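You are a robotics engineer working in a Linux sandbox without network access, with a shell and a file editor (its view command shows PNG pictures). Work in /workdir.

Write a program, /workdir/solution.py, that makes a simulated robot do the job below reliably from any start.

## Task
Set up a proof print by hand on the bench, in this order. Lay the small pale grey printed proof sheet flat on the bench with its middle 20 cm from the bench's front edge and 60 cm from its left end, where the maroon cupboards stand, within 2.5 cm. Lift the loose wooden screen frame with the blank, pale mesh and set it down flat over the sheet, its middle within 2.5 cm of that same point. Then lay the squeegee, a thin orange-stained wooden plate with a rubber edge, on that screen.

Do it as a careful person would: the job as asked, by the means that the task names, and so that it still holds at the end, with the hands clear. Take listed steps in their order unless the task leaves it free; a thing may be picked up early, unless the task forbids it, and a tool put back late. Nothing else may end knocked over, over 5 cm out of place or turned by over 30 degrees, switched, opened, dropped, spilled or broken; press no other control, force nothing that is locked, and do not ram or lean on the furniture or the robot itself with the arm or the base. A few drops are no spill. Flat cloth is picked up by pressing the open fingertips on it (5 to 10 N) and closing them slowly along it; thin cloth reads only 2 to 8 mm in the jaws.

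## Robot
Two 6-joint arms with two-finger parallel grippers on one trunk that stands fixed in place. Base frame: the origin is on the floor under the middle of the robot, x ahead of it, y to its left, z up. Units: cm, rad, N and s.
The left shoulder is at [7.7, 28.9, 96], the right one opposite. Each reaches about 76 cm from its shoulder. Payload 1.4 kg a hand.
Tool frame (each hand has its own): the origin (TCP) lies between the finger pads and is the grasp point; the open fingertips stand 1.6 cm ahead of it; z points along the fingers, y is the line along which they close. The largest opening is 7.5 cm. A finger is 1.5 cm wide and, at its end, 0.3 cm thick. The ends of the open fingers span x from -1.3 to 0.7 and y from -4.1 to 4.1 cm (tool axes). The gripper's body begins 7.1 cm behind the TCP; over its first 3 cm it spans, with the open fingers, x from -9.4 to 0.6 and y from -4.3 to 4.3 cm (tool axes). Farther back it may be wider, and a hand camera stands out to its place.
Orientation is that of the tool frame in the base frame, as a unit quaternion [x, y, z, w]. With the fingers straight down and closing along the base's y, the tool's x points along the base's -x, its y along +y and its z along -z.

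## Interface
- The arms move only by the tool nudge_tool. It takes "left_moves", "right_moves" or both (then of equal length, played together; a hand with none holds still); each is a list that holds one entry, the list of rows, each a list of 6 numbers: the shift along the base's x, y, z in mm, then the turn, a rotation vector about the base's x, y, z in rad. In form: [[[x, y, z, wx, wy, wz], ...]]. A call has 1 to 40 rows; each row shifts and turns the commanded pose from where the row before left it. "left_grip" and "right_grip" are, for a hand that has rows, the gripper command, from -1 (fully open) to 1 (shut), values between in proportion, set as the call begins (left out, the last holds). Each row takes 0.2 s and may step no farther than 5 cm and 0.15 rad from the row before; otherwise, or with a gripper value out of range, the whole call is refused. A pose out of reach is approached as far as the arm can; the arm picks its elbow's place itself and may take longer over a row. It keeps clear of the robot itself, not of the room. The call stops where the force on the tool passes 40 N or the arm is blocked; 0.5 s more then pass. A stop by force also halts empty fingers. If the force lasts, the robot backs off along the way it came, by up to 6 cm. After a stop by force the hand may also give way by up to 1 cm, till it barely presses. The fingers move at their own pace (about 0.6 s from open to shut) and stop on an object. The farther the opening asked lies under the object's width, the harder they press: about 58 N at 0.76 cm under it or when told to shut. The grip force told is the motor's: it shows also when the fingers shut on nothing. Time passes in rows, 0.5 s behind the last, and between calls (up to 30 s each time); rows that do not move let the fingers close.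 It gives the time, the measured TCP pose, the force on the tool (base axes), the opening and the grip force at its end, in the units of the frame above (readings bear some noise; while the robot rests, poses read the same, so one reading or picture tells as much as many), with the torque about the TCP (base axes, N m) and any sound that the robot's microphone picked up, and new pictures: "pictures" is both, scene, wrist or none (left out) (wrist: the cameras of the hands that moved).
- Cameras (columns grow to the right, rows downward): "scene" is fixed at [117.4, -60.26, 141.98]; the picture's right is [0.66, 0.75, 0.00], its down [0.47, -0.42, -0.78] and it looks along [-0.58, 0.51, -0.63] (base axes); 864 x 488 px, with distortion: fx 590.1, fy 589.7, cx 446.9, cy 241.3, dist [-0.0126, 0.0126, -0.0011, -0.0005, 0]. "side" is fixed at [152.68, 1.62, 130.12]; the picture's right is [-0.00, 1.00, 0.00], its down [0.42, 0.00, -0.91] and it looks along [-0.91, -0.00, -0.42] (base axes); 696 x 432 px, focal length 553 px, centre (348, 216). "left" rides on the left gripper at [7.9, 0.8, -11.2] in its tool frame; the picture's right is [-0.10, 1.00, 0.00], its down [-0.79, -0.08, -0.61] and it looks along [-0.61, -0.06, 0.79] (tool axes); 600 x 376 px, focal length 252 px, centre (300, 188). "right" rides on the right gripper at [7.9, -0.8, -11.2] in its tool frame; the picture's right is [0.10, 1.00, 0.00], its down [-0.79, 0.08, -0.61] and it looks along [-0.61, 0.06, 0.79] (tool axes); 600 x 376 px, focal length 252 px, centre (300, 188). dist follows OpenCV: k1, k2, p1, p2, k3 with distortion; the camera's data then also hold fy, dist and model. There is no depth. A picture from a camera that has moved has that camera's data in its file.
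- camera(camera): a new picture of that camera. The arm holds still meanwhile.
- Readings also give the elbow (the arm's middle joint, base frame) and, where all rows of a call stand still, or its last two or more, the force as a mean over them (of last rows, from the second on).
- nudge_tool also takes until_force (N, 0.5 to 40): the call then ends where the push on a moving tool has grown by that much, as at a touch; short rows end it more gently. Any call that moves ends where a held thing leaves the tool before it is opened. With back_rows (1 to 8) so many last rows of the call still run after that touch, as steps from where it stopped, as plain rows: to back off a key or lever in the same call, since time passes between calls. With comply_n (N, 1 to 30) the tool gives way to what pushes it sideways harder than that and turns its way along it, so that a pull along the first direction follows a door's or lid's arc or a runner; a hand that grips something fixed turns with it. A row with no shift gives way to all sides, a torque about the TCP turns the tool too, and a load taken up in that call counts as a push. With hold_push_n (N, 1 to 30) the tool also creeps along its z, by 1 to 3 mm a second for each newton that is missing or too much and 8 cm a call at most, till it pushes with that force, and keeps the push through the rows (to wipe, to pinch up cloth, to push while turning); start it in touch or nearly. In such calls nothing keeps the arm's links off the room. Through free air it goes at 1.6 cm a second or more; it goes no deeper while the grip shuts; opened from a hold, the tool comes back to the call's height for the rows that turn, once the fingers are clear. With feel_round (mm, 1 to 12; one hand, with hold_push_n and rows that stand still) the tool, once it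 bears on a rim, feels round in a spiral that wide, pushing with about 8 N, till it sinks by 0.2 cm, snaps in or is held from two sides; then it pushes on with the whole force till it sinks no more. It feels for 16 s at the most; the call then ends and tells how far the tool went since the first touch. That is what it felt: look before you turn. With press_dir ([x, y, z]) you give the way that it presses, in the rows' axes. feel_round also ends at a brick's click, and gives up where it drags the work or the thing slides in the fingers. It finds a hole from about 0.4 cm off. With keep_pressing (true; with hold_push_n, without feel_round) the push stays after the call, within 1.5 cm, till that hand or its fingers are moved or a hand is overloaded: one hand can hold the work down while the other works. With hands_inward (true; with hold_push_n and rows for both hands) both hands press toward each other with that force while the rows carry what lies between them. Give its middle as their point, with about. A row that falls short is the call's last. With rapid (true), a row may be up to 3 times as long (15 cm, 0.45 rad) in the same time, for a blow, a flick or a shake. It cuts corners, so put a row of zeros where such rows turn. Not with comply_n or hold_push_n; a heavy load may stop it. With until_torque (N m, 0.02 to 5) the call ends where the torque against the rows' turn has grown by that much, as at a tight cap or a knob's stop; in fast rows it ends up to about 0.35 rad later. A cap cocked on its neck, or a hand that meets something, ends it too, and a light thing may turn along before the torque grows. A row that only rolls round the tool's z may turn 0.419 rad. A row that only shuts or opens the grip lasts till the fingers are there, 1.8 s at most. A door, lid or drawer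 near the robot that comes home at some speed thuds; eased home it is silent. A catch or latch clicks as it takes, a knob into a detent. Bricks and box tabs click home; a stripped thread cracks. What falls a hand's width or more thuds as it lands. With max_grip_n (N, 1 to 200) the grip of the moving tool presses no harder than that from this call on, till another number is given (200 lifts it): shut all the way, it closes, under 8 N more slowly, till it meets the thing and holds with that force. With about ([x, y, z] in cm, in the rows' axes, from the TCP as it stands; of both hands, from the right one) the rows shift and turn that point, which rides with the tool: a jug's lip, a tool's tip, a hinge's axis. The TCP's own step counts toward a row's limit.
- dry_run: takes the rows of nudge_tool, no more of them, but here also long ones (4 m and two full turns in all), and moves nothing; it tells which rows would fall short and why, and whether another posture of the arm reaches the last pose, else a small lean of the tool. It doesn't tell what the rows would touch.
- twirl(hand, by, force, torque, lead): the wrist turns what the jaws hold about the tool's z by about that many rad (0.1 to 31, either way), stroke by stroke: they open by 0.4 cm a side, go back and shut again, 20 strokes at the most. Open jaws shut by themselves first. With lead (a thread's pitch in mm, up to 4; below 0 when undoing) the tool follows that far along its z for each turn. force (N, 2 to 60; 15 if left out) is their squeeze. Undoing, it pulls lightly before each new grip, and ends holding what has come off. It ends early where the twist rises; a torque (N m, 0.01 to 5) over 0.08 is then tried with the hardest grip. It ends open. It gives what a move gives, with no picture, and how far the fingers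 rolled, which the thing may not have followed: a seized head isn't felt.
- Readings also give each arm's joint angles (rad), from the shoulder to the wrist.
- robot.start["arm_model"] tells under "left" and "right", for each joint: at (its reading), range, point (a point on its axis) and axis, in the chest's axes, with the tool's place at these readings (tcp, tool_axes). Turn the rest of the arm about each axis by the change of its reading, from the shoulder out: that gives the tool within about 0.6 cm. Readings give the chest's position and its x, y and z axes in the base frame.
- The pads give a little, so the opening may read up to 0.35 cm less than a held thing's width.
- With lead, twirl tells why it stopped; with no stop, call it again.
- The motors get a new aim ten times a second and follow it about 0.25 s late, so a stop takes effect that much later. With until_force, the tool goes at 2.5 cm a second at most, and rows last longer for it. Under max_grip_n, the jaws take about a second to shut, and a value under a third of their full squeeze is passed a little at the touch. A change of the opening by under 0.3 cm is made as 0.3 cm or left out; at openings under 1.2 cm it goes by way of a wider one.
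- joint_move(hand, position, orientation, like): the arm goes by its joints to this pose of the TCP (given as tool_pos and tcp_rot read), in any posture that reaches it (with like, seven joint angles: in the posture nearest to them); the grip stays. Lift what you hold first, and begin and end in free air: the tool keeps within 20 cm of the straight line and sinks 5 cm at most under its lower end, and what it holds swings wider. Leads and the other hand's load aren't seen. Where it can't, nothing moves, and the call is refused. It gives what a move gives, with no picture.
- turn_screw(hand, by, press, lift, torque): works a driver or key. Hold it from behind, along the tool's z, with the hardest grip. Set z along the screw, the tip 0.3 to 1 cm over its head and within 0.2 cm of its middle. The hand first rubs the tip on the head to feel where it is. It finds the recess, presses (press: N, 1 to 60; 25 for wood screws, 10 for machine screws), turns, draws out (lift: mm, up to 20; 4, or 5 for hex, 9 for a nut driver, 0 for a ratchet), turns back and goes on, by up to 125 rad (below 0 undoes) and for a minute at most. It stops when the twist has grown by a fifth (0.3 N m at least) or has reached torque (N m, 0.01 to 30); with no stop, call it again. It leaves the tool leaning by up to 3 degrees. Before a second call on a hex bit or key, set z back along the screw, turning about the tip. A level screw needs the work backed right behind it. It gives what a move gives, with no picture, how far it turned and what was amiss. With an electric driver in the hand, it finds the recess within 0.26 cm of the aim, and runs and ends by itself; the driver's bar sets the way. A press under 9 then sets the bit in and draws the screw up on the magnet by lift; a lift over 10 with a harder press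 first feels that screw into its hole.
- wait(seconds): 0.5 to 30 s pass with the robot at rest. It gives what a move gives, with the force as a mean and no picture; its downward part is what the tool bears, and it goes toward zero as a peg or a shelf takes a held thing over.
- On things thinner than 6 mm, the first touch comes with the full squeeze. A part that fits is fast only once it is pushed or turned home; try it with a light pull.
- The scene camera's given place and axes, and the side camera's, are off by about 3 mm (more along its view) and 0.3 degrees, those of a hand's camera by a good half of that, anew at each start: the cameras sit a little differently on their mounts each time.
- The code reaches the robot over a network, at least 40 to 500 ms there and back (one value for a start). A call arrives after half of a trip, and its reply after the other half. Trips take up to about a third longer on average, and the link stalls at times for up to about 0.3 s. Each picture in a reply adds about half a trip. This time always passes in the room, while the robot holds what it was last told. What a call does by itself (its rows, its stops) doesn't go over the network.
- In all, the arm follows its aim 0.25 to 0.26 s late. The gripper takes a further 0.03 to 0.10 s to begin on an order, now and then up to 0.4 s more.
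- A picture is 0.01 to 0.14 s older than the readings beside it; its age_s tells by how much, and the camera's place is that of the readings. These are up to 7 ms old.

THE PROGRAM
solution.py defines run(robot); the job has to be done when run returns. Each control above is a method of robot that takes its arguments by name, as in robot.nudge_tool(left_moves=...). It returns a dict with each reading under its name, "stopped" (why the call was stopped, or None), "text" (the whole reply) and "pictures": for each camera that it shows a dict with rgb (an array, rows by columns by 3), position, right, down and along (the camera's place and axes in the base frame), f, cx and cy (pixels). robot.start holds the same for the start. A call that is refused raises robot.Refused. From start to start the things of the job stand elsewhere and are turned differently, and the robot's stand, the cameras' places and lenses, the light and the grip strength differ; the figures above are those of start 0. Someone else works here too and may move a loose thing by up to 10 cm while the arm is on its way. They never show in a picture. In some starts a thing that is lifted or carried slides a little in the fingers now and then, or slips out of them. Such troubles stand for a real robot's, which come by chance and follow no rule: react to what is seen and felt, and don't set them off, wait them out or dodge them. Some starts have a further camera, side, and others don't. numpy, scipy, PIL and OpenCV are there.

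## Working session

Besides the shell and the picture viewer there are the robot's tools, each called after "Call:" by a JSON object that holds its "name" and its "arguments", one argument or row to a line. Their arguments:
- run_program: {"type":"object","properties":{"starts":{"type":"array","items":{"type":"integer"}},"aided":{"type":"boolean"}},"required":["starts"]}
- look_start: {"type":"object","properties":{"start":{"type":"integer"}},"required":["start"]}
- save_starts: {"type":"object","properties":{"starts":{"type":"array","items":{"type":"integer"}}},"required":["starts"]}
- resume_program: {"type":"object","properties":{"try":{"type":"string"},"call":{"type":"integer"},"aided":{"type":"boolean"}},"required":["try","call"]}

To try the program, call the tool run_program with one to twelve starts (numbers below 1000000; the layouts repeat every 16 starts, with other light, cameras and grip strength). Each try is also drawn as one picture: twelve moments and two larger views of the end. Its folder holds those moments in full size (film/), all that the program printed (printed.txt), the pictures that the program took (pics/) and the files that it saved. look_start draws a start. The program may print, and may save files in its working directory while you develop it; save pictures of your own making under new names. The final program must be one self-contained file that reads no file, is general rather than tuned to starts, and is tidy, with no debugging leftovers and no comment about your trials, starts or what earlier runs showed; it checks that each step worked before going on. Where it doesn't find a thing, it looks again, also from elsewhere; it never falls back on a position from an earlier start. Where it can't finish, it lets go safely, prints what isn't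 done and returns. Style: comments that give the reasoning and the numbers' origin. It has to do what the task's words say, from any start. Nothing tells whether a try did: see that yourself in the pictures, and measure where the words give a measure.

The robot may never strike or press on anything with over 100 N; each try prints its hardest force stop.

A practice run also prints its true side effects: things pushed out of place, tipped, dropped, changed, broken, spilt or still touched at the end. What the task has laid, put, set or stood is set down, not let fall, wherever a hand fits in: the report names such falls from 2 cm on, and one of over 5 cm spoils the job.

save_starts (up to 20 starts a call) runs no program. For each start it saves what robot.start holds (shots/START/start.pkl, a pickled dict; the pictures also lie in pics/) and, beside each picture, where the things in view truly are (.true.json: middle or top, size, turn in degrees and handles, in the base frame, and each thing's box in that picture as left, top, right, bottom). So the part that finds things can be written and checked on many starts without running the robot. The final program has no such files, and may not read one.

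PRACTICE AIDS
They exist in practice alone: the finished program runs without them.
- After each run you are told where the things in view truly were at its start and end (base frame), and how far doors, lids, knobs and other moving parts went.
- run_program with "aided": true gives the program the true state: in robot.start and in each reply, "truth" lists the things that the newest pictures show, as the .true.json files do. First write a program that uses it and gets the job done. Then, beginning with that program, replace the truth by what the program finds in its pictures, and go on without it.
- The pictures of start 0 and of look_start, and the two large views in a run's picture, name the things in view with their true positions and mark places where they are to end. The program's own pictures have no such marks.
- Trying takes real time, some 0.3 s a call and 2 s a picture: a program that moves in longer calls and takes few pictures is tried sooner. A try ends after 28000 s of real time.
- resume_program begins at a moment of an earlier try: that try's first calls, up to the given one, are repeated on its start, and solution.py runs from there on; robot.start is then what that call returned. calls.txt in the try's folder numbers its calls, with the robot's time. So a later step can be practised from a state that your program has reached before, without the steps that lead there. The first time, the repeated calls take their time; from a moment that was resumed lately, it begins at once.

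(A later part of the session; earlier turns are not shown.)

```bash
cd /workdir/dev && cat p_see.py
```

```text
SHEET = np.array([14.0, 8.8, 0.1])
FRAME = np.array([36.0, 26.0, 3.2])
BAR = 3.0
MESH = 0.25
SQUEEGEE = np.array([8.9, 9.2, 1.7])
BLOCK = np.array([11.0, 12.5, 4.0])
SIZES = {"frame": FRAME, "sheet": SHEET, "block": BLOCK, "squeegee": SQUEEGEE}


def box(size, middle=(0, 0, 0)):
    return np.array(list(product((-0.5, 0.5), repeat=3))) * size + middle


def placed(pose, points):
    return points @ spin(pose[3:]).T + pose[:3]


def within(pose, points):
    return (points - pose[:3]) @ spin(pose[3:])


def lies_over(point, pose, size, margin=0.0):
    return (np.abs(within(pose, point[:3])[:2]) < size[:2] / 2 - margin).all()


def outline(pose, size):
    return placed(pose, box(size))[:, :2]


def gap(first, second):
    normals = np.vstack([ConvexHull(points).equations[:, :2] for points in (first, second)])
    a, b = first @ normals.T, second @ normals.T
    return np.maximum(a.min(0) - b.max(0), b.min(0) - a.max(0)).max()


class Shape:
    def __init__(self, parts, tone, spacing, fill=()):
        self.tone, samples = tone, []
        hulls = [ConvexHull(corners) for corners in parts]
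        self.planes = [hull.equations for hull in hulls]
        for hull in hulls:
            for face, others in enumerate(hull.neighbors):
                for other in others[others > face]:
                    first, second = hull.equations[[face, other], :3]
                    a, b = hull.points[np.intersect1d(hull.simplices[face], hull.simplices[other])]
                    count = int(np.linalg.norm(b - a) / spacing) if first @ second < 0.9999 else 0
                    for point in a + np.outer((np.arange(count) + 0.5) / count, b - a):
                        if not any(self.holds(point + side * (first - second)) for side in (-0.05, 0.05)):
                            samples.append((point, (b - a) / np.linalg.norm(b - a), first, second))
        self.samples = np.array(samples)
        self.planes += [ConvexHull(corners).equations for corners in fill]

    def holds(self, point):
        return any((planes @ np.r_[point, 1] < 0).all() for planes in self.planes)

    def edges(self, eye, creases):
        point, along, first, second = self.samples.transpose(1, 0, 2)
        ray = point - eye
        faces = ((ray * first).sum(1) < 0).astype(int) + ((ray * second).sum(1) < 0)
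        out = np.cross(ray, along)
        out *= (np.sign((out * (first + second)).sum(1)) / np.linalg.norm(out, axis=1))[:, None]
        if creases:
            sharp = (faces == 2) & (np.abs((first * second).sum(1)) < 0.1) & (np.abs(along[:, 2]) < 0.1)
            keep = ((faces == 1) | sharp) & ~self.blocks(eye, point, 0.99)
        else:
            keep = (faces == 1) & ~self.blocks(eye, point + 0.3 * out, 2.0)
        return point[keep], along[keep], out[keep]

    def blocks(self, eye, points, farthest):
        hit = np.zeros(len(points), bool)
        for planes in self.planes:
            rate = (points - eye) @ planes[:, :3].T + 1e-9
            when = -(planes[:, :3] @ eye + planes[:, 3]) / rate
            enter, leave = np.where(rate < 0, when, 0).max(1), np.where(rate > 0, when, farthest).min(1)
            hit |= (enter < leave) & (enter < farthest)
        return hit


class Outline:
    def __init__(self, corners, tone, spacing):
        self.tone, samples = tone, []
        for a, b in zip(np.array(corners, float), np.array(corners[1:], float)):
            count, along = int(np.linalg.norm(b - a) / spacing), (b - a) / np.linalg.norm(b - a)
            samples += [(a + (b - a) * (i + 0.5) / count, along, np.cross(along, UP)) for i in range(count)]
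        self.samples = np.array(samples)

    def edges(self, eye, creases):
        return self.samples.transpose(1, 0, 2)

    def blocks(self, eye, points, farthest):
        return np.zeros(len(points), bool)


class BenchCorner(Outline):
    def edges(self, eye, creases):
        point, along, out = super().edges(eye, creases)
        keep = np.where(out[:, 1] > 0.5, eye[1] < 0, eye[0] < 0)
        return point[keep], along[keep], out[keep]


def squeegee_corners():
    section = [(-4.45, 4.3, 0.6), (-4.2, 4.6, 0.6), (-4.2, 4.3, 0.85), (2.0, 4.6, 0.6), (2.0, 4.3, 0.85),
               (3.7, 4.6, 0.35), (3.7, 4.3, 0.6), (4.45, 4.5, 0.25)]
    return np.array([(x, y * side, z * face) for x, y, z in section for side in (-1, 1) for face in (-1, 1)])


def frame_bars():
    length, width, height = FRAME - (0, 0, MESH)
    long_bars = [box((length, BAR, height), (0, side * (width - BAR) / 2, MESH / 2)) for side in (-1, 1)]
    short_bars = [box((BAR, width, height), (side * (length - BAR) / 2, 0, MESH / 2)) for side in (-1, 1)]
    return long_bars + short_bars


SHAPES = {
    "frame": Shape(frame_bars(), "wood", 1.2, fill=[box((*FRAME[:2], 0.05), (0, 0, MESH - FRAME[2] / 2))]),
    "sheet": Outline(np.array([(1, 1, 0), (-1, 1, 0), (-1, -1, 0), (1, -1, 0), (1, 1, 0)]) * SHEET / 2, "pale", 0.6),
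    "block": Shape([box(BLOCK)], "brown", 0.8),
    "squeegee": Shape([squeegee_corners()], "orange", 0.5),
    "bench": BenchCorner([(45, 0, 0), (0, 0, 0), (0, -120, 0)], "grey", 1.5),
}


def ramp(image, low, high):
    return np.clip((image - low) / (high - low), 0, 1)


def bench_grid(pitch, height, xs, ys):
    x, y = np.meshgrid(np.arange(*xs, pitch), np.arange(*ys, pitch), indexing="ij")
    return np.stack([x, y, np.full_like(x, height)], axis=-1)


class View:
    def __init__(self, picture, arms, own, fix):
        self.picture, self.own = picture, own
        self.axes = np.array([picture[key] for key in ("right", "down", "along")], float)
        self.place = np.array(picture["position"], float)
        self.pivot = np.array(own.read("tool_pos")) if own else self.place
        self.fix = np.zeros(6)
        self.free = self.clear_of(arms)
        self.fix = fix.copy()
        colour = cv2.GaussianBlur(np.asarray(picture["rgb"], np.float32), (0, 0), 0.8) + 10
        red, green, blue = np.log(colour / self.bench_colour(colour)).astype(np.float32).transpose(2, 0, 1)
        self.colour = np.dstack([green, 2 * (red - green), 2 * (blue - green)])
        self.tones = {
            "bright": ramp(green, 0.2, 0.55),
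            "pale": ramp(blue, 0.15, 0.7) * ramp(red - blue, 0.3, 0.1),
            "wood": np.maximum(ramp(green, 0.1, 0.6), ramp(red - blue, 0.1, 0.5)),
            "orange": ramp(red + green - 2 * blue, 0.6, 1.2),
            "warm": ramp(red - green, 0.06, 0.18) * ramp(green, 0.6, 0.4),
            "brown": np.maximum(ramp(red - green, 0.03, 0.2), ramp(green, -0.2, -1.0)),
            "grey": ramp(red - green, 0.5, 0.1) * ramp(green, -0.6, -0.2),
        }

    def eye(self):
        return self.pivot + spin(self.fix[3:]) @ (self.place - self.pivot) + self.fix[:3]

    def pixels(self, points):
        seen = ((points - self.pivot - self.fix[:3]) @ spin(self.fix[3:]) + self.pivot - self.place) @ self.axes.T
        depth = np.maximum(seen[..., 2], 1e-3)
        x, y = np.clip(seen[..., 0] / depth, -3, 3), np.clip(seen[..., 1] / depth, -3, 3)
        picture = self.picture
        if picture.get("dist") is not None:
            k1, k2, p1, p2, k3 = picture["dist"]
            square = np.minimum(x * x + y * y, 2.5)
            radial = 1 + square * (k1 + square * (k2 + square * k3))
            x, y = (x * radial + 2 * p1 * x * y + p2 * (square + 2 * x * x),
                    y * radial + 2 * p2 * x * y + p1 * (square + 2 * y * y))
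        return np.stack([picture["f"] * x + picture["cx"] - 0.5,
                         picture.get("fy", picture["f"]) * y + picture["cy"] - 0.5], axis=-1)

    @staticmethod
    def sample(image, pixels):
        pixels = pixels.astype(np.float32)
        return cv2.remap(image, pixels[..., 0], pixels[..., 1], cv2.INTER_LINEAR)

    def clear_of(self, arms):
        free = np.ones(self.picture["rgb"].shape[:2], np.float32)
        for arm in arms:
            for part in arm.parts(hand_only=arm is self.own):
                part = part[(part - self.place) @ self.axes[2] > 1]
                if len(part) > 2:
                    cv2.fillConvexPoly(free, cv2.convexHull(self.pixels(part).astype(np.int32)), 0)
        return cv2.erode(free, np.ones((5, 5)), borderType=cv2.BORDER_CONSTANT, borderValue=0)

    def bench_colour(self, colour):
        pixels = self.pixels(bench_grid(1.0, BENCH_Z, (45, 85), (-45, 70)))
        colours = self.sample(colour, pixels)[self.sample(self.free, pixels) > 0.99]
        if len(colours) < 50:
            colours = colour.reshape(-1, 3)
        tint = np.log(colours[:, 0] / colours[:, 2])
        return np.median(colours[tint <= np.quantile(tint, 0.4)], axis=0)

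    def search(self, tone, height, regions, yaws, xs, ys):
        pad = 32
        grid = bench_grid(CELL, height, *((low - pad * CELL, high + pad * CELL) for low, high in (xs, ys)))
        pixels = self.pixels(grid)
        free = self.sample(self.free, pixels)
        layers = np.dstack([self.sample(self.tones[tone], pixels) * free, free])
        cells = bench_grid(CELL, 0, *[(-pad * CELL, (pad + 0.5) * CELL)] * 2)
        best = -np.inf, None
        for yaw in yaws:
            x, y, _ = (cells @ spin(UP * yaw)).transpose(2, 0, 1)
            contrasts = []
            for masks in regions(x, y):
                inner, outer = (cv2.filter2D(layers, -1, mask / mask.sum())[pad:-pad, pad:-pad] for mask in masks)
                contrasts.append(inner[..., 0] / (inner[..., 1] + 0.1) - (outer[..., 0] + 0.1) / (outer[..., 1] + 0.1))
            score = np.mean(contrasts, axis=0)
            row, column = np.unravel_index(score.argmax(), score.shape)
            if score[row, column] > best[0]:
                best = score[row, column], np.r_[grid[pad + row, pad + column], 0, 0, yaw]
        return best


CELL = 0.75
FINE = 6


def match_edges(view, name, poses, reach):
    shape, pose, eye, fine = SHAPES[name], poses[name], view.eye(), reach <= FINE
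    local, along, out = shape.edges(within(pose, eye), creases=fine)
    points, along, out = placed(pose, local), along @ spin(pose[3:]).T, out @ spin(pose[3:]).T
    keep = np.ones(len(points), bool)
    for other, at in poses.items():
        if other != name:
            keep &= ~SHAPES[other].blocks(within(at, eye), within(at, points + 0.2 * out), 0.999)
    pixels = view.pixels(points)
    if keep.any():
        keep &= view.sample(view.free, pixels[None])[0] > 0.99
    if not keep.any():
        return None
    local, points, pixels = local[keep], points[keep], pixels[keep]
    tangent = view.pixels(points + 0.1 * along[keep]) - pixels
    tangent /= np.linalg.norm(tangent, axis=1)[:, None] + 1e-9
    normal = tangent[:, ::-1] * (1, -1)
    normal *= np.sign(((view.pixels(points + 0.1 * out[keep]) - pixels) * normal).sum(1))[:, None]
    offsets = np.arange(-reach - 3, reach + 4)
    line = pixels[:, None] + offsets[:, None] * normal[:, None]
    image = view.colour if fine else view.tones[shape.tone]
    profile = sum(view.sample(image, line + side * tangent[:, None]) for side in (-1.5, 0, 1.5)) / 3
    free = view.sample(view.free, line)
    drop = (profile[:, :-4] + profile[:, 1:-3] - profile[:, 3:-1] - profile[:, 4:]) / 2
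    if fine:
        drop = np.linalg.norm(drop, axis=2)
    middle = drop[:, 1:-1]
    peak = (middle >= drop[:, :-2]) & (middle >= drop[:, 2:]) & (np.minimum(free[:, 1:-5], free[:, 5:-1]) > 0.99)
    best = (peak * np.clip(middle, 0, 0.4 if fine else 1) / (1 + (offsets[3:-3] / (reach + 1)) ** 2)).argmax(1)
    rows = np.arange(len(best))
    before, top, after = (drop[rows, best + k] for k in range(3))
    found = peak[rows, best] & (top > 0.15)
    offset = best - reach + np.clip(0.5 * (before - after) / np.minimum(before - 2 * top + after, -1e-6), -0.5, 0.5)
    return local[found], (pixels + offset[:, None] * normal)[found], normal[found], offset[found], len(points)


def fit(views, poses, loose, reaches=(36, 24, 14, 8, 6, 4, 3)):
    values = {key: (poses[key] if isinstance(key, str) else key.fix) for key in loose}
    keys = list(loose)
    prior = np.concatenate([values[key] if isinstance(key, str) else np.zeros(6) for key in keys])
    weight = 1 / np.concatenate([loose[key] for key in keys]) ** 2
    for reach in reaches:
        matches = []
        for view, name in product(views, poses):
            span = reach if view.own or reach <= FINE else FINE + 1 + reach // 6
            match = match_edges(view, name, poses, span)
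            if match:
                matches.append((view, name, span, *match))
        terms = []
        for view, name, span, local, pixels, normals, _, _ in matches:
            def misses():
                return ((view.pixels(placed(poses[name], local)) - pixels) * normals).sum(1)
            miss = misses()
            jacobian = np.zeros((len(miss), len(prior)))
            for key in {view, name} & set(keys):
                for i in range(6):
                    values[key][i] += 1e-4
                    jacobian[:, 6 * keys.index(key) + i] = (misses() - miss) / 1e-4
                    values[key][i] -= 1e-4
            terms.append((miss, jacobian, np.full(len(miss), max(1.0, span / 4))))
        if not terms:
            break
        miss, jacobian, scale = (np.concatenate(parts) for parts in zip(*terms))
        drift, step = np.concatenate([values[key] for key in keys]) - prior, np.zeros(len(prior))
        for _ in range(6):
            trusted = jacobian.T / (1 + ((miss + jacobian @ step) / scale) ** 2) / (1.5 * scale) ** 2
            step = np.linalg.solve(trusted @ jacobian + np.diag(weight), -trusted @ miss - weight * drift)
        for key, change in zip(keys, step.reshape(-1, 6)):
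            values[key] += change
    support = {name: np.zeros((len(views), 2)) for name in poses}
    for view, name, *_, offsets, count in matches:
        support[name][views.index(view)] = (np.abs(offsets) < 1.5).sum(), count
    return support


FIXED_CAMERA = np.array([0.4, 0.4, 0.4, 0.006, 0.006, 0.006])
HAND_CAMERA = np.array([0.5, 0.5, 0.5, 0.06, 0.06, 0.06])
LYING = np.array([1.5, 1.5, 1e-3, 1e-4, 1e-4, 0.1])
HELD = np.array([1.5, 1.5, 1.5, 0.1, 0.1, 0.1])


def rectangle(size):
    def regions(x, y):
        beyond = np.maximum(np.abs(x) - size[0] / 2, np.abs(y) - size[1] / 2)
        return [(beyond < 0, (beyond > 0.4) & (beyond < 2.4))]
    return regions


def corner(x, y):
    front, end = (y < 0) & (y > -23), (x > 0) & (x < 23)
    return [(front & (x > 0) & (x < 4), front & (x < 0) & (x > -2)), (end & (y < 0) & (y > -4), end & (y > 0) & (y < 2))]
```

```bash
cd /workdir/dev && cat p_eyes.py && cat p_debug.py
```

```text
def guesses(view, name, poses):
    if name == "bench":
        score, pose = view.search("grey", BENCH_Z, corner, np.radians(np.arange(-8, 9, 2)), (25, 60), (45, 105))
        return [pose] if view.own and score > 0.45 else []
    xs, ys = (30, 80), (-50, 80)
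    if name in poses:
        xs, ys = ((middle - 18, middle + 18) for middle in poses[name][:2])
    tone = {"frame": "bright", "sheet": "pale", "block": "warm", "squeegee": "orange"}[name]
    size, found = SIZES[name], []
    yaws = np.radians(np.arange(-40, 45, 10) if name in ("block", "squeegee") else np.arange(-90, 90, 10))
    for floor in (BENCH_Z + BLOCK[2], BENCH_Z) if name == "squeegee" else (BENCH_Z,):
        score, pose = view.search(tone, floor + 0.85 * size[2], rectangle(size), yaws, xs, ys)
        pose[2] = floor + size[2] / 2
        if name == "squeegee":
            if "block" in poses and lies_over(pose, poses["block"], BLOCK) != (floor > BENCH_Z):
                continue
            if "frame" in poses and lies_over(pose, poses["frame"], FRAME):
                pose[2] += MESH
        if score > 0.25:
            found.append(pose)
    return found


class Reading:
    def __init__(self, views, starts, fixes, loose):
        self.starts, self.poses = starts, {name: pose.copy() for name, pose in starts.items()}
        for view, fix in zip(views, fixes):
            view.fix = fix.copy()
        self.support = fit(views, self.poses, {key: loose[key] for key in [*views, *starts] if key in loose})
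        self.fixes = [view.fix.copy() for view in views]
        self.merit = sum((counts @ (1, -0.55)).sum() for counts in self.support.values())

    def share(self, name):
        met, count = self.support[name].sum(0) if name in self.support else (0, 0)
        return met / max(count, 30)

    def trusts(self, index):
        met, count = sum((counts[index] for counts in self.support.values()), np.zeros(2))
        return met > 0.65 * max(count, 60)


class Eyes:
    def __init__(self, link, arms):
        self.link, self.arms = link, arms
        self.pose, self.seen = {}, set()
        self.fixes = {camera: np.zeros(6) for camera in ("scene", "left", "right")}

    def take(self, camera, own):
        picture = self.link.robot.camera(camera=camera)["pictures"][camera]
        return View(picture, self.arms, own, self.fixes[camera])

    def look(self, *arms, held=None):
        views = [self.take("scene", None)] + [self.take(arm.side, arm) for arm in arms]
        surveying = "bench" not in self.pose
        loose = {name: HELD if name == held else LYING for name in SIZES}
        loose.update({view: HAND_CAMERA for view in views[1:]})
        if surveying:
            loose.update({views[0]: FIXED_CAMERA, "bench": LYING})
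        given = [view.fix.copy() for view in views]
        best = Reading(views, self.pose, given, loose)
        for name in [*SIZES, "block", "bench"] if surveying else SIZES:
            for index, view in enumerate(views):
                if best.share(name) > 0.8 or name == held or name == "sheet" and self.covered():
                    break
                fixes = [best.fixes[i] if best.trusts(i) else fix for i, fix in enumerate(given)]
                view.fix = fixes[index]
                for guess in guesses(view, name, best.starts):
                    trial = Reading(views, {**best.starts, name: guess}, fixes, loose)
                    if trial.merit > best.merit + 2:
                        best = trial
        self.seen = {name for name in best.poses if best.share(name) > 0.62}
        self.pose.update({name: best.poses[name] for name in self.seen})
        if surveying and best.trusts(0):
            self.fixes["scene"] = best.fixes[0]
        for index, arm in enumerate(arms, 1):
            if best.trusts(index):
                self.fixes[arm.side] = arm.fix = best.fixes[index]
        return best

    def covered(self):
        return {"sheet", "frame"} <= set(self.pose) and gap(self.outline("sheet"), self.outline("frame")) < 0

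    def outline(self, name):
        return outline(self.pose[name], SIZES[name])


import pickle, time
np.set_printoptions(suppress=True, precision=2, linewidth=220)
_log = open('log.txt', 'w')
_NAMES = {'proof sheet': 'sheet', 'blank spare screen': 'frame', 'stained squeegee': 'squeegee', 'wooden offcut': 'block'}
_state = dict(n=0, truth={})
def _say(*a): print(*a, file=_log, flush=True)
_nudge = Arm.nudge
def _logged(arm, shift=(0, 0, 0), turn=(0, 0, 0), **o):
    try: _nudge(arm, shift, turn, **o)
    finally:
        r = arm.link.readings; p, R = arm.pose
        _say(f"{r['t']:6.1f} {arm.side[0]} d={np.round(shift,1)} a={np.degrees(np.linalg.norm(turn)):.1f} -> p={p} z={R[:,2]} aim-p={(arm.aim[0]-arm.read_pose[0]).round(1)} F={arm.read('wrist_force')} w={arm.width} q3={arm.read('joint angles')[3]}{' push' if 'hold_push_n' in o else ''} {r['stopped'] or ''}")
Arm.nudge = _logged
_look = Eyes.look
def _logged_look(eyes, *arms, **o):
    robot = eyes.link.robot; shots = []
    class Spy:
        def camera(s, camera):
            r = robot.camera(camera=camera); shots.append((camera, r)); return r
    before = pickle.dumps((eyes.pose, eyes.fixes))
    eyes.link.robot = Spy()
    try: best = _look(eyes, *arms, **o)
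    finally: eyes.link.robot = robot
    _state['n'] += 1
    truth = {_NAMES[t['name']]: t for c, r in shots for t in r.get('truth', []) if t['name'] in _NAMES}
    pickle.dump(dict(before=before, pics={c: r['pictures'][c] for c, r in shots}, truth=truth, options=o, readings={k: v for k, v in eyes.link.readings.items() if k not in ('pictures', 'truth')}), open(f"see_{_state['n']:03d}.pkl", 'wb'))
    out = []
    for n, p in eyes.pose.items():
        e = ''
        if n in truth: e = f" e{(p[:3] - truth[n]['centre']).round(1)}" + (f"t{truth[n].get('tilt')}" if truth[n].get('tilt') else '')
        out.append(f"{n[:2]}{'+' if n in eyes.seen else '-'}{best.share(n):.2f} {p[:3].round(1)}{np.degrees(p[3:]).round() if abs(p[3:5]).max()>.004 else round(np.degrees(p[5]))}{e}")
    _say(f"  LOOK {_state['n']}", ' | '.join(out), [int(best.trusts(i)) for i in range(len(shots))], [np.r_[a.fix[:3], np.degrees(a.fix[3:])].round(1).tolist() for a in arms])
    return best
Eyes.look = _logged_look
_next = Job.next_step
def _logged_next(job):
    step = _next(job)
    text = f"{getattr(step, '__name__', step)}"
    if 'squeegee' in text: text += f" {job.overhang():.1f}"
    _say('STEP', text); print(text, end='; ')
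    return step
Job.next_step = _logged_next
```

```bash
cd /workdir/dev && cat p_job.py
```

```text
VIEWPOINTS = [
    (((29, 44, 105), 14), ((30, -18, 103), 12)),
    (((28, 53, 101), 6), ((30, -32, 103), 22)),
    (((33, 28, 103), 26), ((30, -8, 103), 4)),
    (((27, 18, 101), 8), ((33, -22, 100), 30)),
]
TIP = np.array([0.7, 0.0, 1.6])
WORDS = {"sheet": "the proof sheet", "frame": "the screen frame", "squeegee": "the squeegee",
         "block": "the offcut", "bench": "the bench's front left corner"}


def distance(first, second):
    return np.linalg.norm(first[:2] - second[:2])


class Job:
    def __init__(self, robot):
        self.link = Link(robot)
        self.left, self.right = self.arms = Arm(self.link, "left"), Arm(self.link, "right")
        self.eyes = Eyes(self.link, self.arms)
        self.pose = self.eyes.pose
        self.attempts = {"sheet": 0, "frame": 0, "squeegee": 0}
        self.busy = self.left
        self.holding = False

    def on_bench(self, from_front, from_left, size):
        bench = self.pose["bench"]
        return np.r_[placed(bench, np.array([from_front, -from_left, size[2] / 2])), bench[3:]]

    def goal(self, name):
        return self.on_bench(20, 60, SIZES[name])

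    def locate(self, *names):
        for viewpoints in VIEWPOINTS:
            if self.eyes.seen.issuperset(names):
                return
            for arm, (place, pitch) in zip(self.arms, viewpoints):
                arm.stand(place, pitch)
            self.eyes.look(*self.arms)
        if not self.eyes.seen.issuperset(names):
            raise Stuck("I can't find " + " or ".join(WORDS[name] for name in names if name not in self.eyes.seen))

    def use(self, arm):
        self.busy = arm
        (self.right if arm is self.left else self.left).park()
        arm.rise(BENCH_Z + 11)

    def confirm(self, arm, name):
        before = self.pose[name]
        self.eyes.look(arm)
        if name not in self.eyes.seen or distance(before, self.pose[name]) > 2.5:
            raise Retry(f"{WORDS[name]} is not where it was")
        return self.pose[name]

    def least_pitch(self, arm, tips, yaw):
        for pitch in range(10, 41, 5):
            axes = hand_axes(yaw, pitch)
            if all(arm.reaches(tip - axes @ TIP, axes) for tip in tips):
                return axes
        return None

    def slide_sheet(self):
        goal = self.goal("sheet")

        def tips(pose):
            tip = np.r_[pose[:2], BENCH_Z] - 3 * heading(wrap(pose[5], np.pi))
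            return tip, tip + np.r_[goal[:2] - pose[:2], 0]

        for arm in self.arms:
            axes = self.least_pitch(arm, tips(self.pose["sheet"]), 0)
            if axes is not None:
                break
        else:
            raise Stuck("the proof sheet is out of reach")
        self.use(arm)
        arm.move(tips(self.pose["sheet"])[0] - axes @ TIP + 9 * UP, axes, within=0.8, width=3.0)
        start, end = tips(self.confirm(arm, "sheet"))
        self.attempts["sheet"] += 1
        arm.move(start - axes @ TIP + 1.0 * UP, axes)
        arm.touch_down(4)
        end = arm.pose[0] + end - start
        self.pose["sheet"] = np.r_[goal[:3], self.pose["sheet"][3:]]
        for _ in range(3):
            way = (end - arm.pose[0]) * (1, 1, 0)
            if np.linalg.norm(way) > 0.3:
                arm.nudge(way, step=0.6, hold_push_n=4, press_dir=[0, 0, -1])
        arm.nudge(5 * UP, step=1)
        arm.move(end + 11 * UP - 4 * heading(0), axes, tries=1)

    @staticmethod
    def hand_on_frame(pose, grip):
        back, side, pitch = grip
        yaw = wrap(pose[5], np.pi)
        place = np.r_[pose[:2], BENCH_Z + 2.6] + spin(UP * yaw) @ [-back, side * (FRAME[1] - BAR) / 2, 0]
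        return place, hand_axes(yaw, pitch)

    def find_grip(self, source, target):
        for backs in ((0, 2, 4), (6, 8)):
            for arm, side in ((self.left, 1), (self.right, -1), (self.left, -1), (self.right, 1)):
                for back, pitch in product(backs, (10, 20, 30, 35)):
                    hands = [self.hand_on_frame(pose, (back, side, pitch)) for pose in (source, target)]
                    if all(arm.reaches(place + rise * UP, axes, 0.9) for place, axes in hands for rise in (0, 6)):
                        return arm, (back, side, pitch)
        return None

    def sheet_path(self):
        sheet = self.pose["sheet"]
        return np.vstack([outline(sheet, SHEET), outline(np.r_[self.goal("sheet")[:3], sheet[3:]], SHEET)])

    def stage_frame(self):
        rests = [self.on_bench(from_front, 60 + aside, FRAME) for aside in (22, 27, 32) for from_front in (20, 16, 12)]
        for rest in rests:
            if gap(outline(rest, FRAME), self.sheet_path()) > 2.5 and distance(rest, self.pose["frame"]) > 2:
                plan = self.find_grip(self.pose["frame"], rest)
                if plan:
                    return self.carry_frame(*plan, rest)
        raise Stuck("the screen frame is out of reach")

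    def set_frame(self):
        goal = self.goal("frame")
        plan = self.find_grip(self.pose["frame"], goal)
        if plan is None or plan[1][0] > 4 and distance(self.pose["frame"], goal) > 25:
            return self.stage_frame()
        self.carry_frame(*plan, goal)
        self.attempts["frame"] += 1

    def carry_frame(self, arm, grip, target):
        self.use(arm)
        place, axes = self.hand_on_frame(self.pose["frame"], grip)
        arm.move(place + 9 * UP - 3 * heading(0), axes, within=0.8, width=7.5)
        source = self.confirm(arm, "frame")
        place, axes = self.hand_on_frame(source, grip)
        arm.move(place + 3.5 * UP, axes, within=0.6)
        if np.linalg.norm(arm.move(place, axes, step=1, tries=2)) > 1.2:
            raise Retry("the fingers met something beside the frame's bar")
        arm.mark()
        self.grip(arm, BAR, max_grip_n=200)
        target = np.r_[target[:5], source[5] + wrap(target[5] - source[5], np.pi)]
        load = Load(self.eyes, arm, "frame")
        load.bring(source, 4.0, step=1)
        load.steady(source, 2.5, within=(3.0, 1.0))
        load.bring(target, 2.5, step=1.5)
        load.steady(target, 1.2, within=(0.4, 0.7))
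        arm.move(*load.hand_for(target, 0.0), step=0.5, tries=1)
        arm.relax(-0.7 * UP, step=0.6, rest=2)
        load.watch()
        if placed(self.pose["frame"], box(FRAME))[:, 2].max() > BENCH_Z + FRAME[2] + 1.2:
            arm.touch_down(3)
        self.pose["frame"] = np.r_[self.pose["frame"][:2], target[2:5], self.pose["frame"][5]]
        self.release(arm, 7.0)
        place, axes = arm.pose
        arm.move(place + 5 * UP, axes, within=1, step=1)
        arm.move(place + 11 * UP - 3 * heading(0), axes, tries=1)

    def grip(self, arm, thickness, **options):
        arm.nudge(rest=6, width=0, **options)
        self.holding = True
        if not thickness - 0.5 < arm.width < thickness + 0.6:
            raise Retry(f"the jaws closed to {arm.width} cm instead of {thickness} cm")

    def release(self, arm, width):
        arm.nudge(rest=3, width=width)
        self.holding = False

    def support(self):
        if self.pose["squeegee"][2] > BENCH_Z + BLOCK[2]:
            block = self.pose["block"]
            return np.r_[placed(block, BLOCK * (-0.5, 0, 0.5)), block[3:]]
        return self.pose["bench"]

    def back_edge(self):
        pose = self.pose["squeegee"]
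        return pose[:3] - heading(wrap(pose[5], np.pi / 2)) * SQUEEGEE[0] / 2

    def overhang(self):
        return -within(self.support(), self.back_edge())[0]

    def draw_squeegee_out(self):
        arm = self.left

        def tips():
            support, pose = self.support(), self.pose["squeegee"]
            far = within(support, placed(pose, box(SQUEEGEE)))[:, 0].max()
            across = within(support, pose[:3])[1]
            return placed(support, np.array([[far + 1.8, across, 0.45], [SQUEEGEE[0] - 2.5 + 0.3, across, 0.45]]))

        yaw = self.support()[5]
        ahead, axes = heading(yaw), self.least_pitch(arm, tips(), yaw)
        if axes is None:
            raise Stuck("the squeegee is out of reach")
        self.use(arm)
        arm.move(tips()[0] - axes @ TIP + 9 * UP - 12 * ahead, axes, within=1, width=4.0)
        self.confirm(arm, "squeegee")
        arm.move(tips()[0] - axes @ TIP + 3 * UP, axes, within=0.5)
        self.confirm(arm, "squeegee")
        start, end = tips() - axes @ TIP
        arm.mark()
        if np.linalg.norm(arm.move(start, axes, step=0.7)) > 0.5:
            arm.relax()
            raise Retry("the fingertips did not get down behind the squeegee")
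        arm.move(end, axes, step=0.3 + distance(start, end) / 30)
        self.pose["squeegee"] = self.pose["squeegee"] + np.r_[end - start + 1.5 * ahead, 0, 0, 0]
        arm.relax(0.7 * ahead + 0.5 * UP, step=0.5)
        arm.nudge(4 * UP, step=1)
        arm.move(end + 10 * UP - 10 * ahead * (end[0] > 45), axes, tries=1)

    def carry_squeegee(self):
        arm = self.left
        square = wrap(self.pose["squeegee"][5], np.pi / 2)

        def pinch():
            return self.back_edge() + 0.6 * heading(square)

        for pitch, swing in product(range(72, 55, -4), (0, -0.2, -0.4)):
            axes = hand_axes(square + swing, pitch, -90)
            if all(arm.reaches(pinch() - back * axes[:, 2], axes) for back in (0, 4)):
                break
        else:
            raise Stuck("the squeegee's edge is out of reach")
        self.use(arm)
        arm.move(pinch() - 4.5 * axes[:, 2] + 7 * UP, hand_axes(square + swing, pitch - 15, -60), tries=1, width=4.5)
        arm.move(pinch() - 4.5 * axes[:, 2], axes, within=0.6)
        self.confirm(arm, "squeegee")
        arm.move(pinch() - 3 * axes[:, 2], axes, within=0.4, step=1)
        place = pinch()
        if np.linalg.norm(arm.move(place, axes, step=0.5, tries=2)) > 1:
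            raise Retry("the fingers met something before the squeegee's edge")
        self.grip(arm, SQUEEGEE[2], max_grip_n=10)
        reach = ((placed(self.pose["squeegee"], box(SQUEEGEE)) - place) @ heading(square + swing)).max()
        arm.nudge(4 * UP, step=0.3)
        self.grip(arm, SQUEEGEE[2], max_grip_n=200)
        height = BENCH_Z + 5.5 + reach * np.cos(np.radians(pitch))
        arm.move(np.r_[place[:2], height], axes, tries=2, step=1)
        frame = self.pose["frame"]
        yaw = wrap(frame[5], np.pi)
        ahead, axes = heading(yaw), hand_axes(yaw, 64, -90)
        place = np.r_[frame[:2], BENCH_Z + reach * np.cos(np.radians(64))]
        arm.move(np.r_[place[:2], height], axes, within=0.8, tries=2, step=1.5)
        self.pose["squeegee"] = np.r_[frame[:2] + 3 * ahead[:2], BENCH_Z + MESH + SQUEEGEE[2] / 2, 0, 0, yaw]
        arm.move(place + 2 * UP, axes, step=1)
        arm.move(place, axes, step=0.4, tries=2)
        self.release(arm, 2.8)
        self.release(arm, 4.2)
        arm.move(place - 3.2 * ahead, axes, step=0.3, tries=2)
        arm.move(place - 4.2 * ahead + 3 * UP, axes, step=1, tries=1)
        arm.move(place - 8 * ahead + 12 * UP, hand_axes(yaw, 30, -30), tries=1)

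    def at_goal(self, name, settled):
        limit = 2.0 if settled else min(0.8 + 0.25 * self.attempts[name], 2.0)
        return distance(self.pose[name], self.goal(name)) < limit

    def squeegee_laid(self):
        return lies_over(self.pose["squeegee"], self.pose["frame"], FRAME, BAR + 3)

    def next_step(self):
        self.locate("frame")
        covered = self.eyes.covered()
        if not covered:
            self.locate("frame", "sheet")
        if not self.at_goal("sheet", settled=covered or self.attempts["frame"]):
            return self.stage_frame if gap(self.sheet_path(), self.eyes.outline("frame")) < 1.5 else self.slide_sheet
        if not self.at_goal("frame", settled=self.attempts["squeegee"]):
            return self.set_frame
        self.locate("frame", "squeegee")
        if self.squeegee_laid():
            return None
        self.attempts["squeegee"] += 1
        return self.draw_squeegee_out if self.overhang() < 1.9 else self.carry_squeegee

    def let_go(self):
        arm = self.busy
        if self.holding and arm.width > 0.8:
            arm.touch_down(3)
            self.release(arm, arm.width + 2.5)
        self.holding = False
        place, axes = arm.pose
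        if place[2] < BENCH_Z + 10:
            arm.move(place - 3.5 * axes[:, 2], axes, tries=1, step=0.7)
        arm.rise(BENCH_Z + 12)

    def work(self):
        self.locate("bench", *SIZES)
        for _ in range(24):
            step = self.next_step()
            if step is None:
                return
            try:
                step()
            except Retry as trouble:
                print(f"Trying again, because {trouble}.")
                self.let_go()
            self.eyes.look(self.busy)
        raise Stuck("too many attempts have failed")


class Load:
    def __init__(self, eyes, arm, name):
        self.eyes, self.arm, self.name = eyes, arm, name
        self.note()

    def note(self):
        pose, (place, axes) = self.eyes.pose[self.name], self.arm.pose
        self.offset, self.turn = axes.T @ (pose[:3] - place), axes.T @ spin(pose[3:])

    def follow(self):
        place, axes = self.arm.pose
        self.eyes.pose[self.name] = np.r_[place + axes @ self.offset, spin_of(axes @ self.turn)]

    def watch(self):
        self.follow()
        if self.arm.width < BAR - 0.6:
            raise Retry("the screen frame slipped out of the fingers")
        self.eyes.look(self.arm, held=self.name)
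        if self.name in self.eyes.seen:
            self.note()

    def hand_for(self, pose, clearance):
        axes = spin(pose[3:]) @ self.turn.T
        return pose[:3] + clearance * UP - axes @ self.offset, axes

    def bring(self, pose, clearance, step, within=0.8):
        try:
            self.arm.move(*self.hand_for(pose, clearance), within=within, step=step)
        finally:
            self.follow()

    def steady(self, pose, clearance, within):
        for _ in range(3):
            self.watch()
            now = self.eyes.pose[self.name]
            heights = placed(now, box(FRAME * (1, 1, 0)))[:, 2] - pose[2]
            if distance(now, pose) < within[0] and np.abs(heights - clearance).max() < within[1]:
                return
            self.bring(pose, clearance, step=1, within=0.3)


def run(robot):
    job = Job(robot)
    try:
        job.work()
        job.left.park()
    except (Stuck, Retry) as trouble:
        print("FAILED", trouble)
```

View /workdir/start0/pics/000_scene.png

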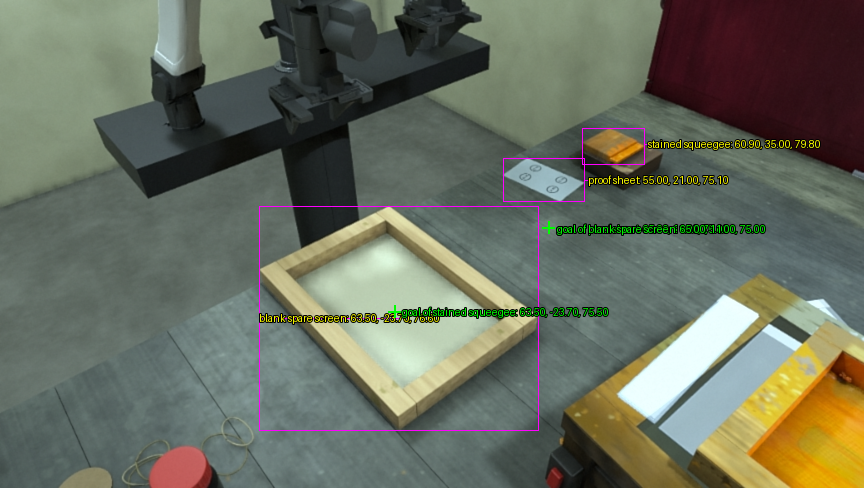

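```bash
cd /workdir; ls; ls tries 2>/dev/null | tail -20; ls -d */ ; cat dev/off.py dev/mont.py dev/util.py
```

```text
dev
pics
runs
shots
solution.py
start0
dev/
pics/
runs/
shots/
start0/
import sys,os,pickle,glob,time;sys.path.insert(0,'/workdir/dev')
from util import load,save,truth
exec(open('/workdir/dev/p_arm.py').read()); exec(open('/workdir/dev/p_see.py').read())
if os.path.exists('/workdir/dev/p_eyes.py'): exec(open('/workdir/dev/p_eyes.py').read())
np.set_printoptions(suppress=True,precision=2,linewidth=200)
NAMES={'proof sheet':'sheet','blank spare screen':'frame','stained squeegee':'squeegee','wooden offcut':'block'}
def tposes(tr):
    P={}
    for t in tr:
        if t['name']=='front bench strip': P['bench']=np.array([t['top'][0]-12.5,t['top'][1]+64,75,0,0,0.])
        if t['name'] in NAMES:
            n=NAMES[t['name']]
            if n=='sheet':
                c=np.array(t['own_corners']); d=c[3]-c[0]; yaw=np.arctan2(d[1],d[0])
            else: yaw=np.radians(t['yaw']+(0 if n=='frame' else 90))
            P[n]=np.r_[t['centre'],0,0,yaw]
    return P
class FakeRobot: pass
_r=FakeRobot();_r.start=load(0);LINK=Link(_r);ARMS={s:Arm(LINK,s) for s in('left','right')}
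def mkview(f):
    d=pickle.load(open(f,'rb'));LINK.readings=d['readings']
    return View(d['pic'],list(ARMS.values()),ARMS.get(d['cam']),np.zeros(6)),tposes(d['truth']),d
def overlay(v,poses,k=1):
    im=v.picture['rgb'].copy();im[v.free<.5]=im[v.free<.5]*0.6+np.array([0,0,80]);im=cv2.resize(im,None,fx=k,fy=k,interpolation=cv2.INTER_CUBIC)
    for n in poses:
        m=match_edges(v,n,poses,4)
        l,_,_=SHAPES[n].edges(within(poses[n],v.eye()),True)
        if len(l):
            for p in v.pixels(placed(poses[n],l)): cv2.circle(im,tuple(((p+.5)*k).astype(int).tolist()),1,(0,255,255),-1)
        if m:
            for p in m[1]: cv2.circle(im,tuple(((p+.5)*k).astype(int).tolist()),1,(255,0,255),-1)
    return im
import sys,cv2,numpy as np
# mont.py out cols width files...
out,cols,w=sys.argv[1],int(sys.argv[2]),int(sys.argv[3]);ims=[]
for f in sys.argv[4:]:
    im=cv2.imread(f);h=int(w*0.627);s=min(w/im.shape[1],h/im.shape[0]);im=cv2.resize(im,None,fx=s,fy=s,interpolation=cv2.INTER_AREA if s<1 else cv2.INTER_CUBIC)
    c=np.zeros((h,w,3),np.uint8);c[:im.shape[0],:im.shape[1]]=im[:h,:w];cv2.putText(c,f.split('/')[-1][:-4],(4,16),0,0.55,(0,255,255),1);ims.append(c)
while len(ims)%cols:ims.append(ims[0]*0)
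cv2.imwrite(f'/workdir/pics/{out}.png',np.vstack([np.hstack(ims[i:i+cols]) for i in range(0,len(ims),cols)]))
import pickle,json,glob,numpy as np,cv2
def load(s): return pickle.load(open(f'/workdir/shots/{s}/start.pkl','rb'))
def truth(s):
    seen={}
    for f in glob.glob(f'/workdir/shots/{s}/pics/*.true.json'):
        for t in json.load(open(f))['things']: seen[t['name']]=t
    return seen
def project(p,P):
    P=np.asarray(P,float)-np.asarray(p['position'])
    z=P@np.asarray(p['along']); x=P@np.asarray(p['right'])/z; y=P@np.asarray(p['down'])/z
    if p.get('dist') is not None:
        k1,k2,p1,p2,k3=p['dist']; r=x*x+y*y; g=1+k1*r+k2*r*r+k3*r**3
        x,y=x*g+2*p1*x*y+p2*(r+2*x*x), y*g+p1*(r+2*y*y)+2*p2*x*y
    u=p['f']*x+p['cx']; v=p.get('fy',p['f'])*y+p['cy']
    return np.stack([np.where(z>0,u,-1e4),np.where(z>0,v,-1e4)],-1)
def top(p,z,x0,x1,y0,y1,res):
    X,Y=np.meshgrid(np.arange(x1,x0,-res),np.arange(y1,y0,-res),indexing='ij')
    uv=project(p,np.stack([X,Y,np.full_like(X,z)],-1)).astype(np.float32)
    return cv2.remap(p['rgb'],uv[...,0],uv[...,1],cv2.INTER_CUBIC)
def save(n,im): cv2.imwrite(f'/workdir/pics/{n}.png',np.ascontiguousarray(im[...,::-1]))
def loadpic(path):
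    p=json.load(open(path[:-4]+'.json')); p={k:(np.array(v) if isinstance(v,list) else v) for k,v in p.items()}
    p['rgb']=cv2.imread(path)[...,::-1].copy(); return p
```

```bash
cd /workdir/runs; ls; ls 010* ; ls 010*/* | head -40
```

```text
002_start4
003_start4
004_start4
005_start4
006_start4
007_start4
008_start0
008_start12
008_start2
009_start17
009_start19
009_start21
009_start22
009_start23
009_start24
009_start25
009_start26
010_start12
010_start21
010_start22
010_start12:
calls.txt
film
film.png
log.txt
pics
printed.txt
see_001.pkl
see_002.pkl
see_003.pkl
see_004.pkl
see_005.pkl
see_006.pkl
see_007.pkl
see_008.pkl
see_009.pkl
see_010.pkl
see_011.pkl
see_012.pkl
see_013.pkl
see_014.pkl
see_015.pkl
see_016.pkl
see_017.pkl
solution.py

010_start21:
calls.txt
film
film.png
log.txt
pics
printed.txt
see_001.pkl
see_002.pkl
see_003.pkl
see_004.pkl
see_005.pkl
see_006.pkl
see_007.pkl
see_008.pkl
see_009.pkl
see_010.pkl
see_011.pkl
see_012.pkl
see_013.pkl
see_014.pkl
see_015.pkl
see_016.pkl
see_017.pkl
solution.py

010_start22:
calls.txt
film
film.png
log.txt
pics
printed.txt
see_001.pkl
see_002.pkl
see_003.pkl
see_004.pkl
see_005.pkl
see_006.pkl
see_007.pkl
see_008.pkl
see_009.pkl
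see_010.pkl
see_011.pkl
see_012.pkl
see_013.pkl
see_014.pkl
see_015.pkl
see_016.pkl
solution.py
010_start12/calls.txt
010_start12/film.png
010_start12/log.txt
010_start12/printed.txt
010_start12/see_001.pkl
010_start12/see_002.pkl
010_start12/see_003.pkl
010_start12/see_004.pkl
010_start12/see_005.pkl
010_start12/see_006.pkl
010_start12/see_007.pkl
010_start12/see_008.pkl
010_start12/see_009.pkl
010_start12/see_010.pkl
010_start12/see_011.pkl
010_start12/see_012.pkl
010_start12/see_013.pkl
010_start12/see_014.pkl
010_start12/see_015.pkl
010_start12/see_016.pkl
010_start12/see_017.pkl
010_start12/solution.py
010_start21/calls.txt
010_start21/film.png
010_start21/log.txt
010_start21/printed.txt
010_start21/see_001.pkl
010_start21/see_002.pkl
010_start21/see_003.pkl
010_start21/see_004.pkl
010_start21/see_005.pkl
010_start21/see_006.pkl
010_start21/see_007.pkl
010_start21/see_008.pkl
010_start21/see_009.pkl
010_start21/see_010.pkl
010_start21/see_011.pkl
010_start21/see_012.pkl
010_start21/see_013.pkl
010_start21/see_014.pkl
```

```bash
cd /workdir/runs; grep -v LOOK 010_start21/log.txt | sed -e 's/ z=\[[^]]*\]//' | awk '/STEP slide/{f=1} /STEP set_frame/{f=0} f' | cut -c1-170; grep LOOK 010_start21/log.txt | head -6 | sed -e 's/| bl.*\] *\[\[/ [[/' | cut -c1-230
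```

```text
STEP slide_sheet
   7.6 r d=[ -3.1 -18.7  -2.4] a=3.2 -> p=[ 26.97 -36.3  100.54] aim-p=[ 0.2  0.1 -0.2] F=[-0.9, 1.9, -0.2] w=7.51 q3=1.894 
  11.1 l d=[ 17.6 -22.1 -19.1] a=11.2 -> p=[46.98 21.08 85.93] aim-p=[ 0.2 -0.  -0.3] F=[-7.1, 2.7, 0.3] w=3.04 q3=1.819 
  13.2 l d=[ 0.7 -2.  -7.5] a=4.0 -> p=[47.66 21.31 78.19] aim-p=[-0.3 -0.2 -0.8] F=[-1.8, -0.1, 1.2] w=3.04 q3=1.909 
  14.1 l d=[-0.5 -0.2 -0.4] a=0.8 -> p=[47.27 21.18 77.73] aim-p=[-0.4 -0.2 -0.8] F=[2.4, -1.0, 2.0] w=3.04 q3=1.923 
  16.1 l d=[0 0 0] a=0.0 -> p=[47.51 21.1  76.66] aim-p=[-0.6 -0.1  0.3] F=[-0.2, 0.0, 5.0] w=3.02 q3=1.93 push 
  21.6 l d=[10.  -9.7 -0. ] a=0.0 -> p=[58.2  11.26 76.93] aim-p=[-1.3 -0.1  0. ] F=[-6.1, 4.7, 5.4] w=3.02 q3=1.115 push 
  22.6 l d=[-0.7  0.1 -0. ] a=0.0 -> p=[58.07 11.21 76.98] aim-p=[-1.9  0.1 -0. ] F=[4.3, -0.8, 6.9] w=3.02 q3=1.147 push 
  23.5 l d=[-0.6  0.1 -0. ] a=0.0 -> p=[57.91 11.2  76.99] aim-p=[-2.3  0.2 -0. ] F=[5.6, -1.8, 6.6] w=3.04 q3=1.196 push 
  25.2 l d=[0. 0. 5.] a=0.0 -> p=[55.51 11.73 78.21] aim-p=[ 0.1 -0.3  3.8] F=[3.2, -1.0, -1.6] w=3.04 q3=1.194 
  26.6 l d=[-2.  -0.4  9.4] a=1.4 -> p=[53.54 11.26 87.65] aim-p=[ 0.  -0.2  3.8] F=[7.3, -3.0, -0.9] w=3.04 q3=1.166 
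STEP slide_sheet
  28.3 l d=[ 2.1  0.2 -1.5] a=1.0 -> p=[55.67 11.66 87.29] aim-p=[-0.1  0.1  2.2] F=[-6.3, 1.7, -1.4] w=3.04 q3=1.077 
  29.1 l d=[-0.1  0.3 -1.5] a=1.7 -> p=[55.55 12.02 85.5 ] aim-p=[-0.  -0.   2.5] F=[-8.7, 2.8, -0.6] w=3.04 q3=1.075 
  31.2 l d=[ 0.4  0.2 -7.8] a=0.6 -> p=[55.79 11.82 78.33] aim-p=[-0.2  0.1  1.9] F=[-2.7, 0.7, 2.7] w=3.04 q3=1.22 
  32.0 l d=[-0.2  0.1 -0.6] a=0.8 -> p=[55.49 11.9  77.53] aim-p=[-0.1  0.2  2.1] F=[4.4, -1.2, 0.1] w=3.04 q3=1.22 
  34.1 l d=[0 0 0] a=0.0 -> p=[55.83 11.84 76.54] aim-p=[-0.5  0.2  3.1] F=[-1.2, -1.8, 5.0] w=3.04 q3=1.223 push 
  35.4 l d=[ 1.6 -0.4  0. ] a=0.0 -> p=[57.5  11.36 76.6 ] aim-p=[-0.6  0.3  3. ] F=[-7.8, 1.7, 4.3] w=3.04 q3=1.098 push 
  37.0 l d=[0. 0. 5.] a=0.0 -> p=[56.47 11.68 78.43] aim-p=[ 0.5 -0.   6.2] F=[-5.9, 1.9, -0.9] w=3.04 q3=1.054 
  38.5 l d=[-3.1 -0.3  9.1] a=1.9 -> p=[53.94 11.52 88.15] aim-p=[-0.1 -0.2  5.6] F=[1.4, -0.3, -1.6] w=3.04 q3=1.124 
  LOOK 1 be+0.98 [40.  71.8 75. ]0 | sq+0.99 [56.  35.6 79.8]0 e[0.1 0.6 0. ] | sh+1.00 [50.1 21.5 75.1]7 e[ 0.1  0.5 -0. ]  [[0.5, -0.9, -0.3, -2.8, 4.7, -2.3], [0.3, 0.5, -0.2, 1.3, 1.9, -2.4]]
  LOOK 2 be+0.87 [40.  71.8 75. ]0 | sq+0.98 [56.  35.6 79.8]0 e[0.1 0.6 0. ] | sh+1.00 [50.1 21.5 75.1]7 e[ 0.1  0.5 -0. ]  [[0.1, 1.2, -1.1, 1.9, 6.0, -2.3]]
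  LOOK 3 be+0.67 [40.  71.8 75. ]0 | sq+0.97 [56.  35.6 79.8]0 e[0.1 0.6 0. ] | sh+0.98 [58.5 12.2 75.1]5 e[ 0.1  0.5 -0. ]  [[-0.0, 1.7, -1.4, 3.3, 6.0, -2.3]]
  LOOK 4 be+0.67 [40.  71.8 75. ]0 | sq+0.98 [56.  35.6 79.8]0 e[0.1 0.6 0. ] | sh+0.99 [58.5 12.2 75.1]5 e[ 0.1  0.5 -0. ]  [[-0.4, 1.4, -1.4, 3.0, 6.1, -2.8]]
  LOOK 5 be+0.67 [40.  71.8 75. ]0 | sq+0.98 [56.  35.6 79.8]0 e[0.1 0.6 0. ] | sh+1.00 [59.  12.  75.1]5 e[ 0.1  0.5 -0. ]  [[-0.0, 1.6, -1.5, 3.1, 6.1, -2.5]]
  LOOK 6 be+0.67 [40.  71.8 75. ]0 | sq+1.00 [56.  35.6 79.8]0 e[0.1 0.6 0. ] | sh+1.00 [59.  12.1 75.1]5 e[ 0.1  0.6 -0. ]  [[0.1, 0.5, -0.2, 3.4, 0.8, -1.6]]
```

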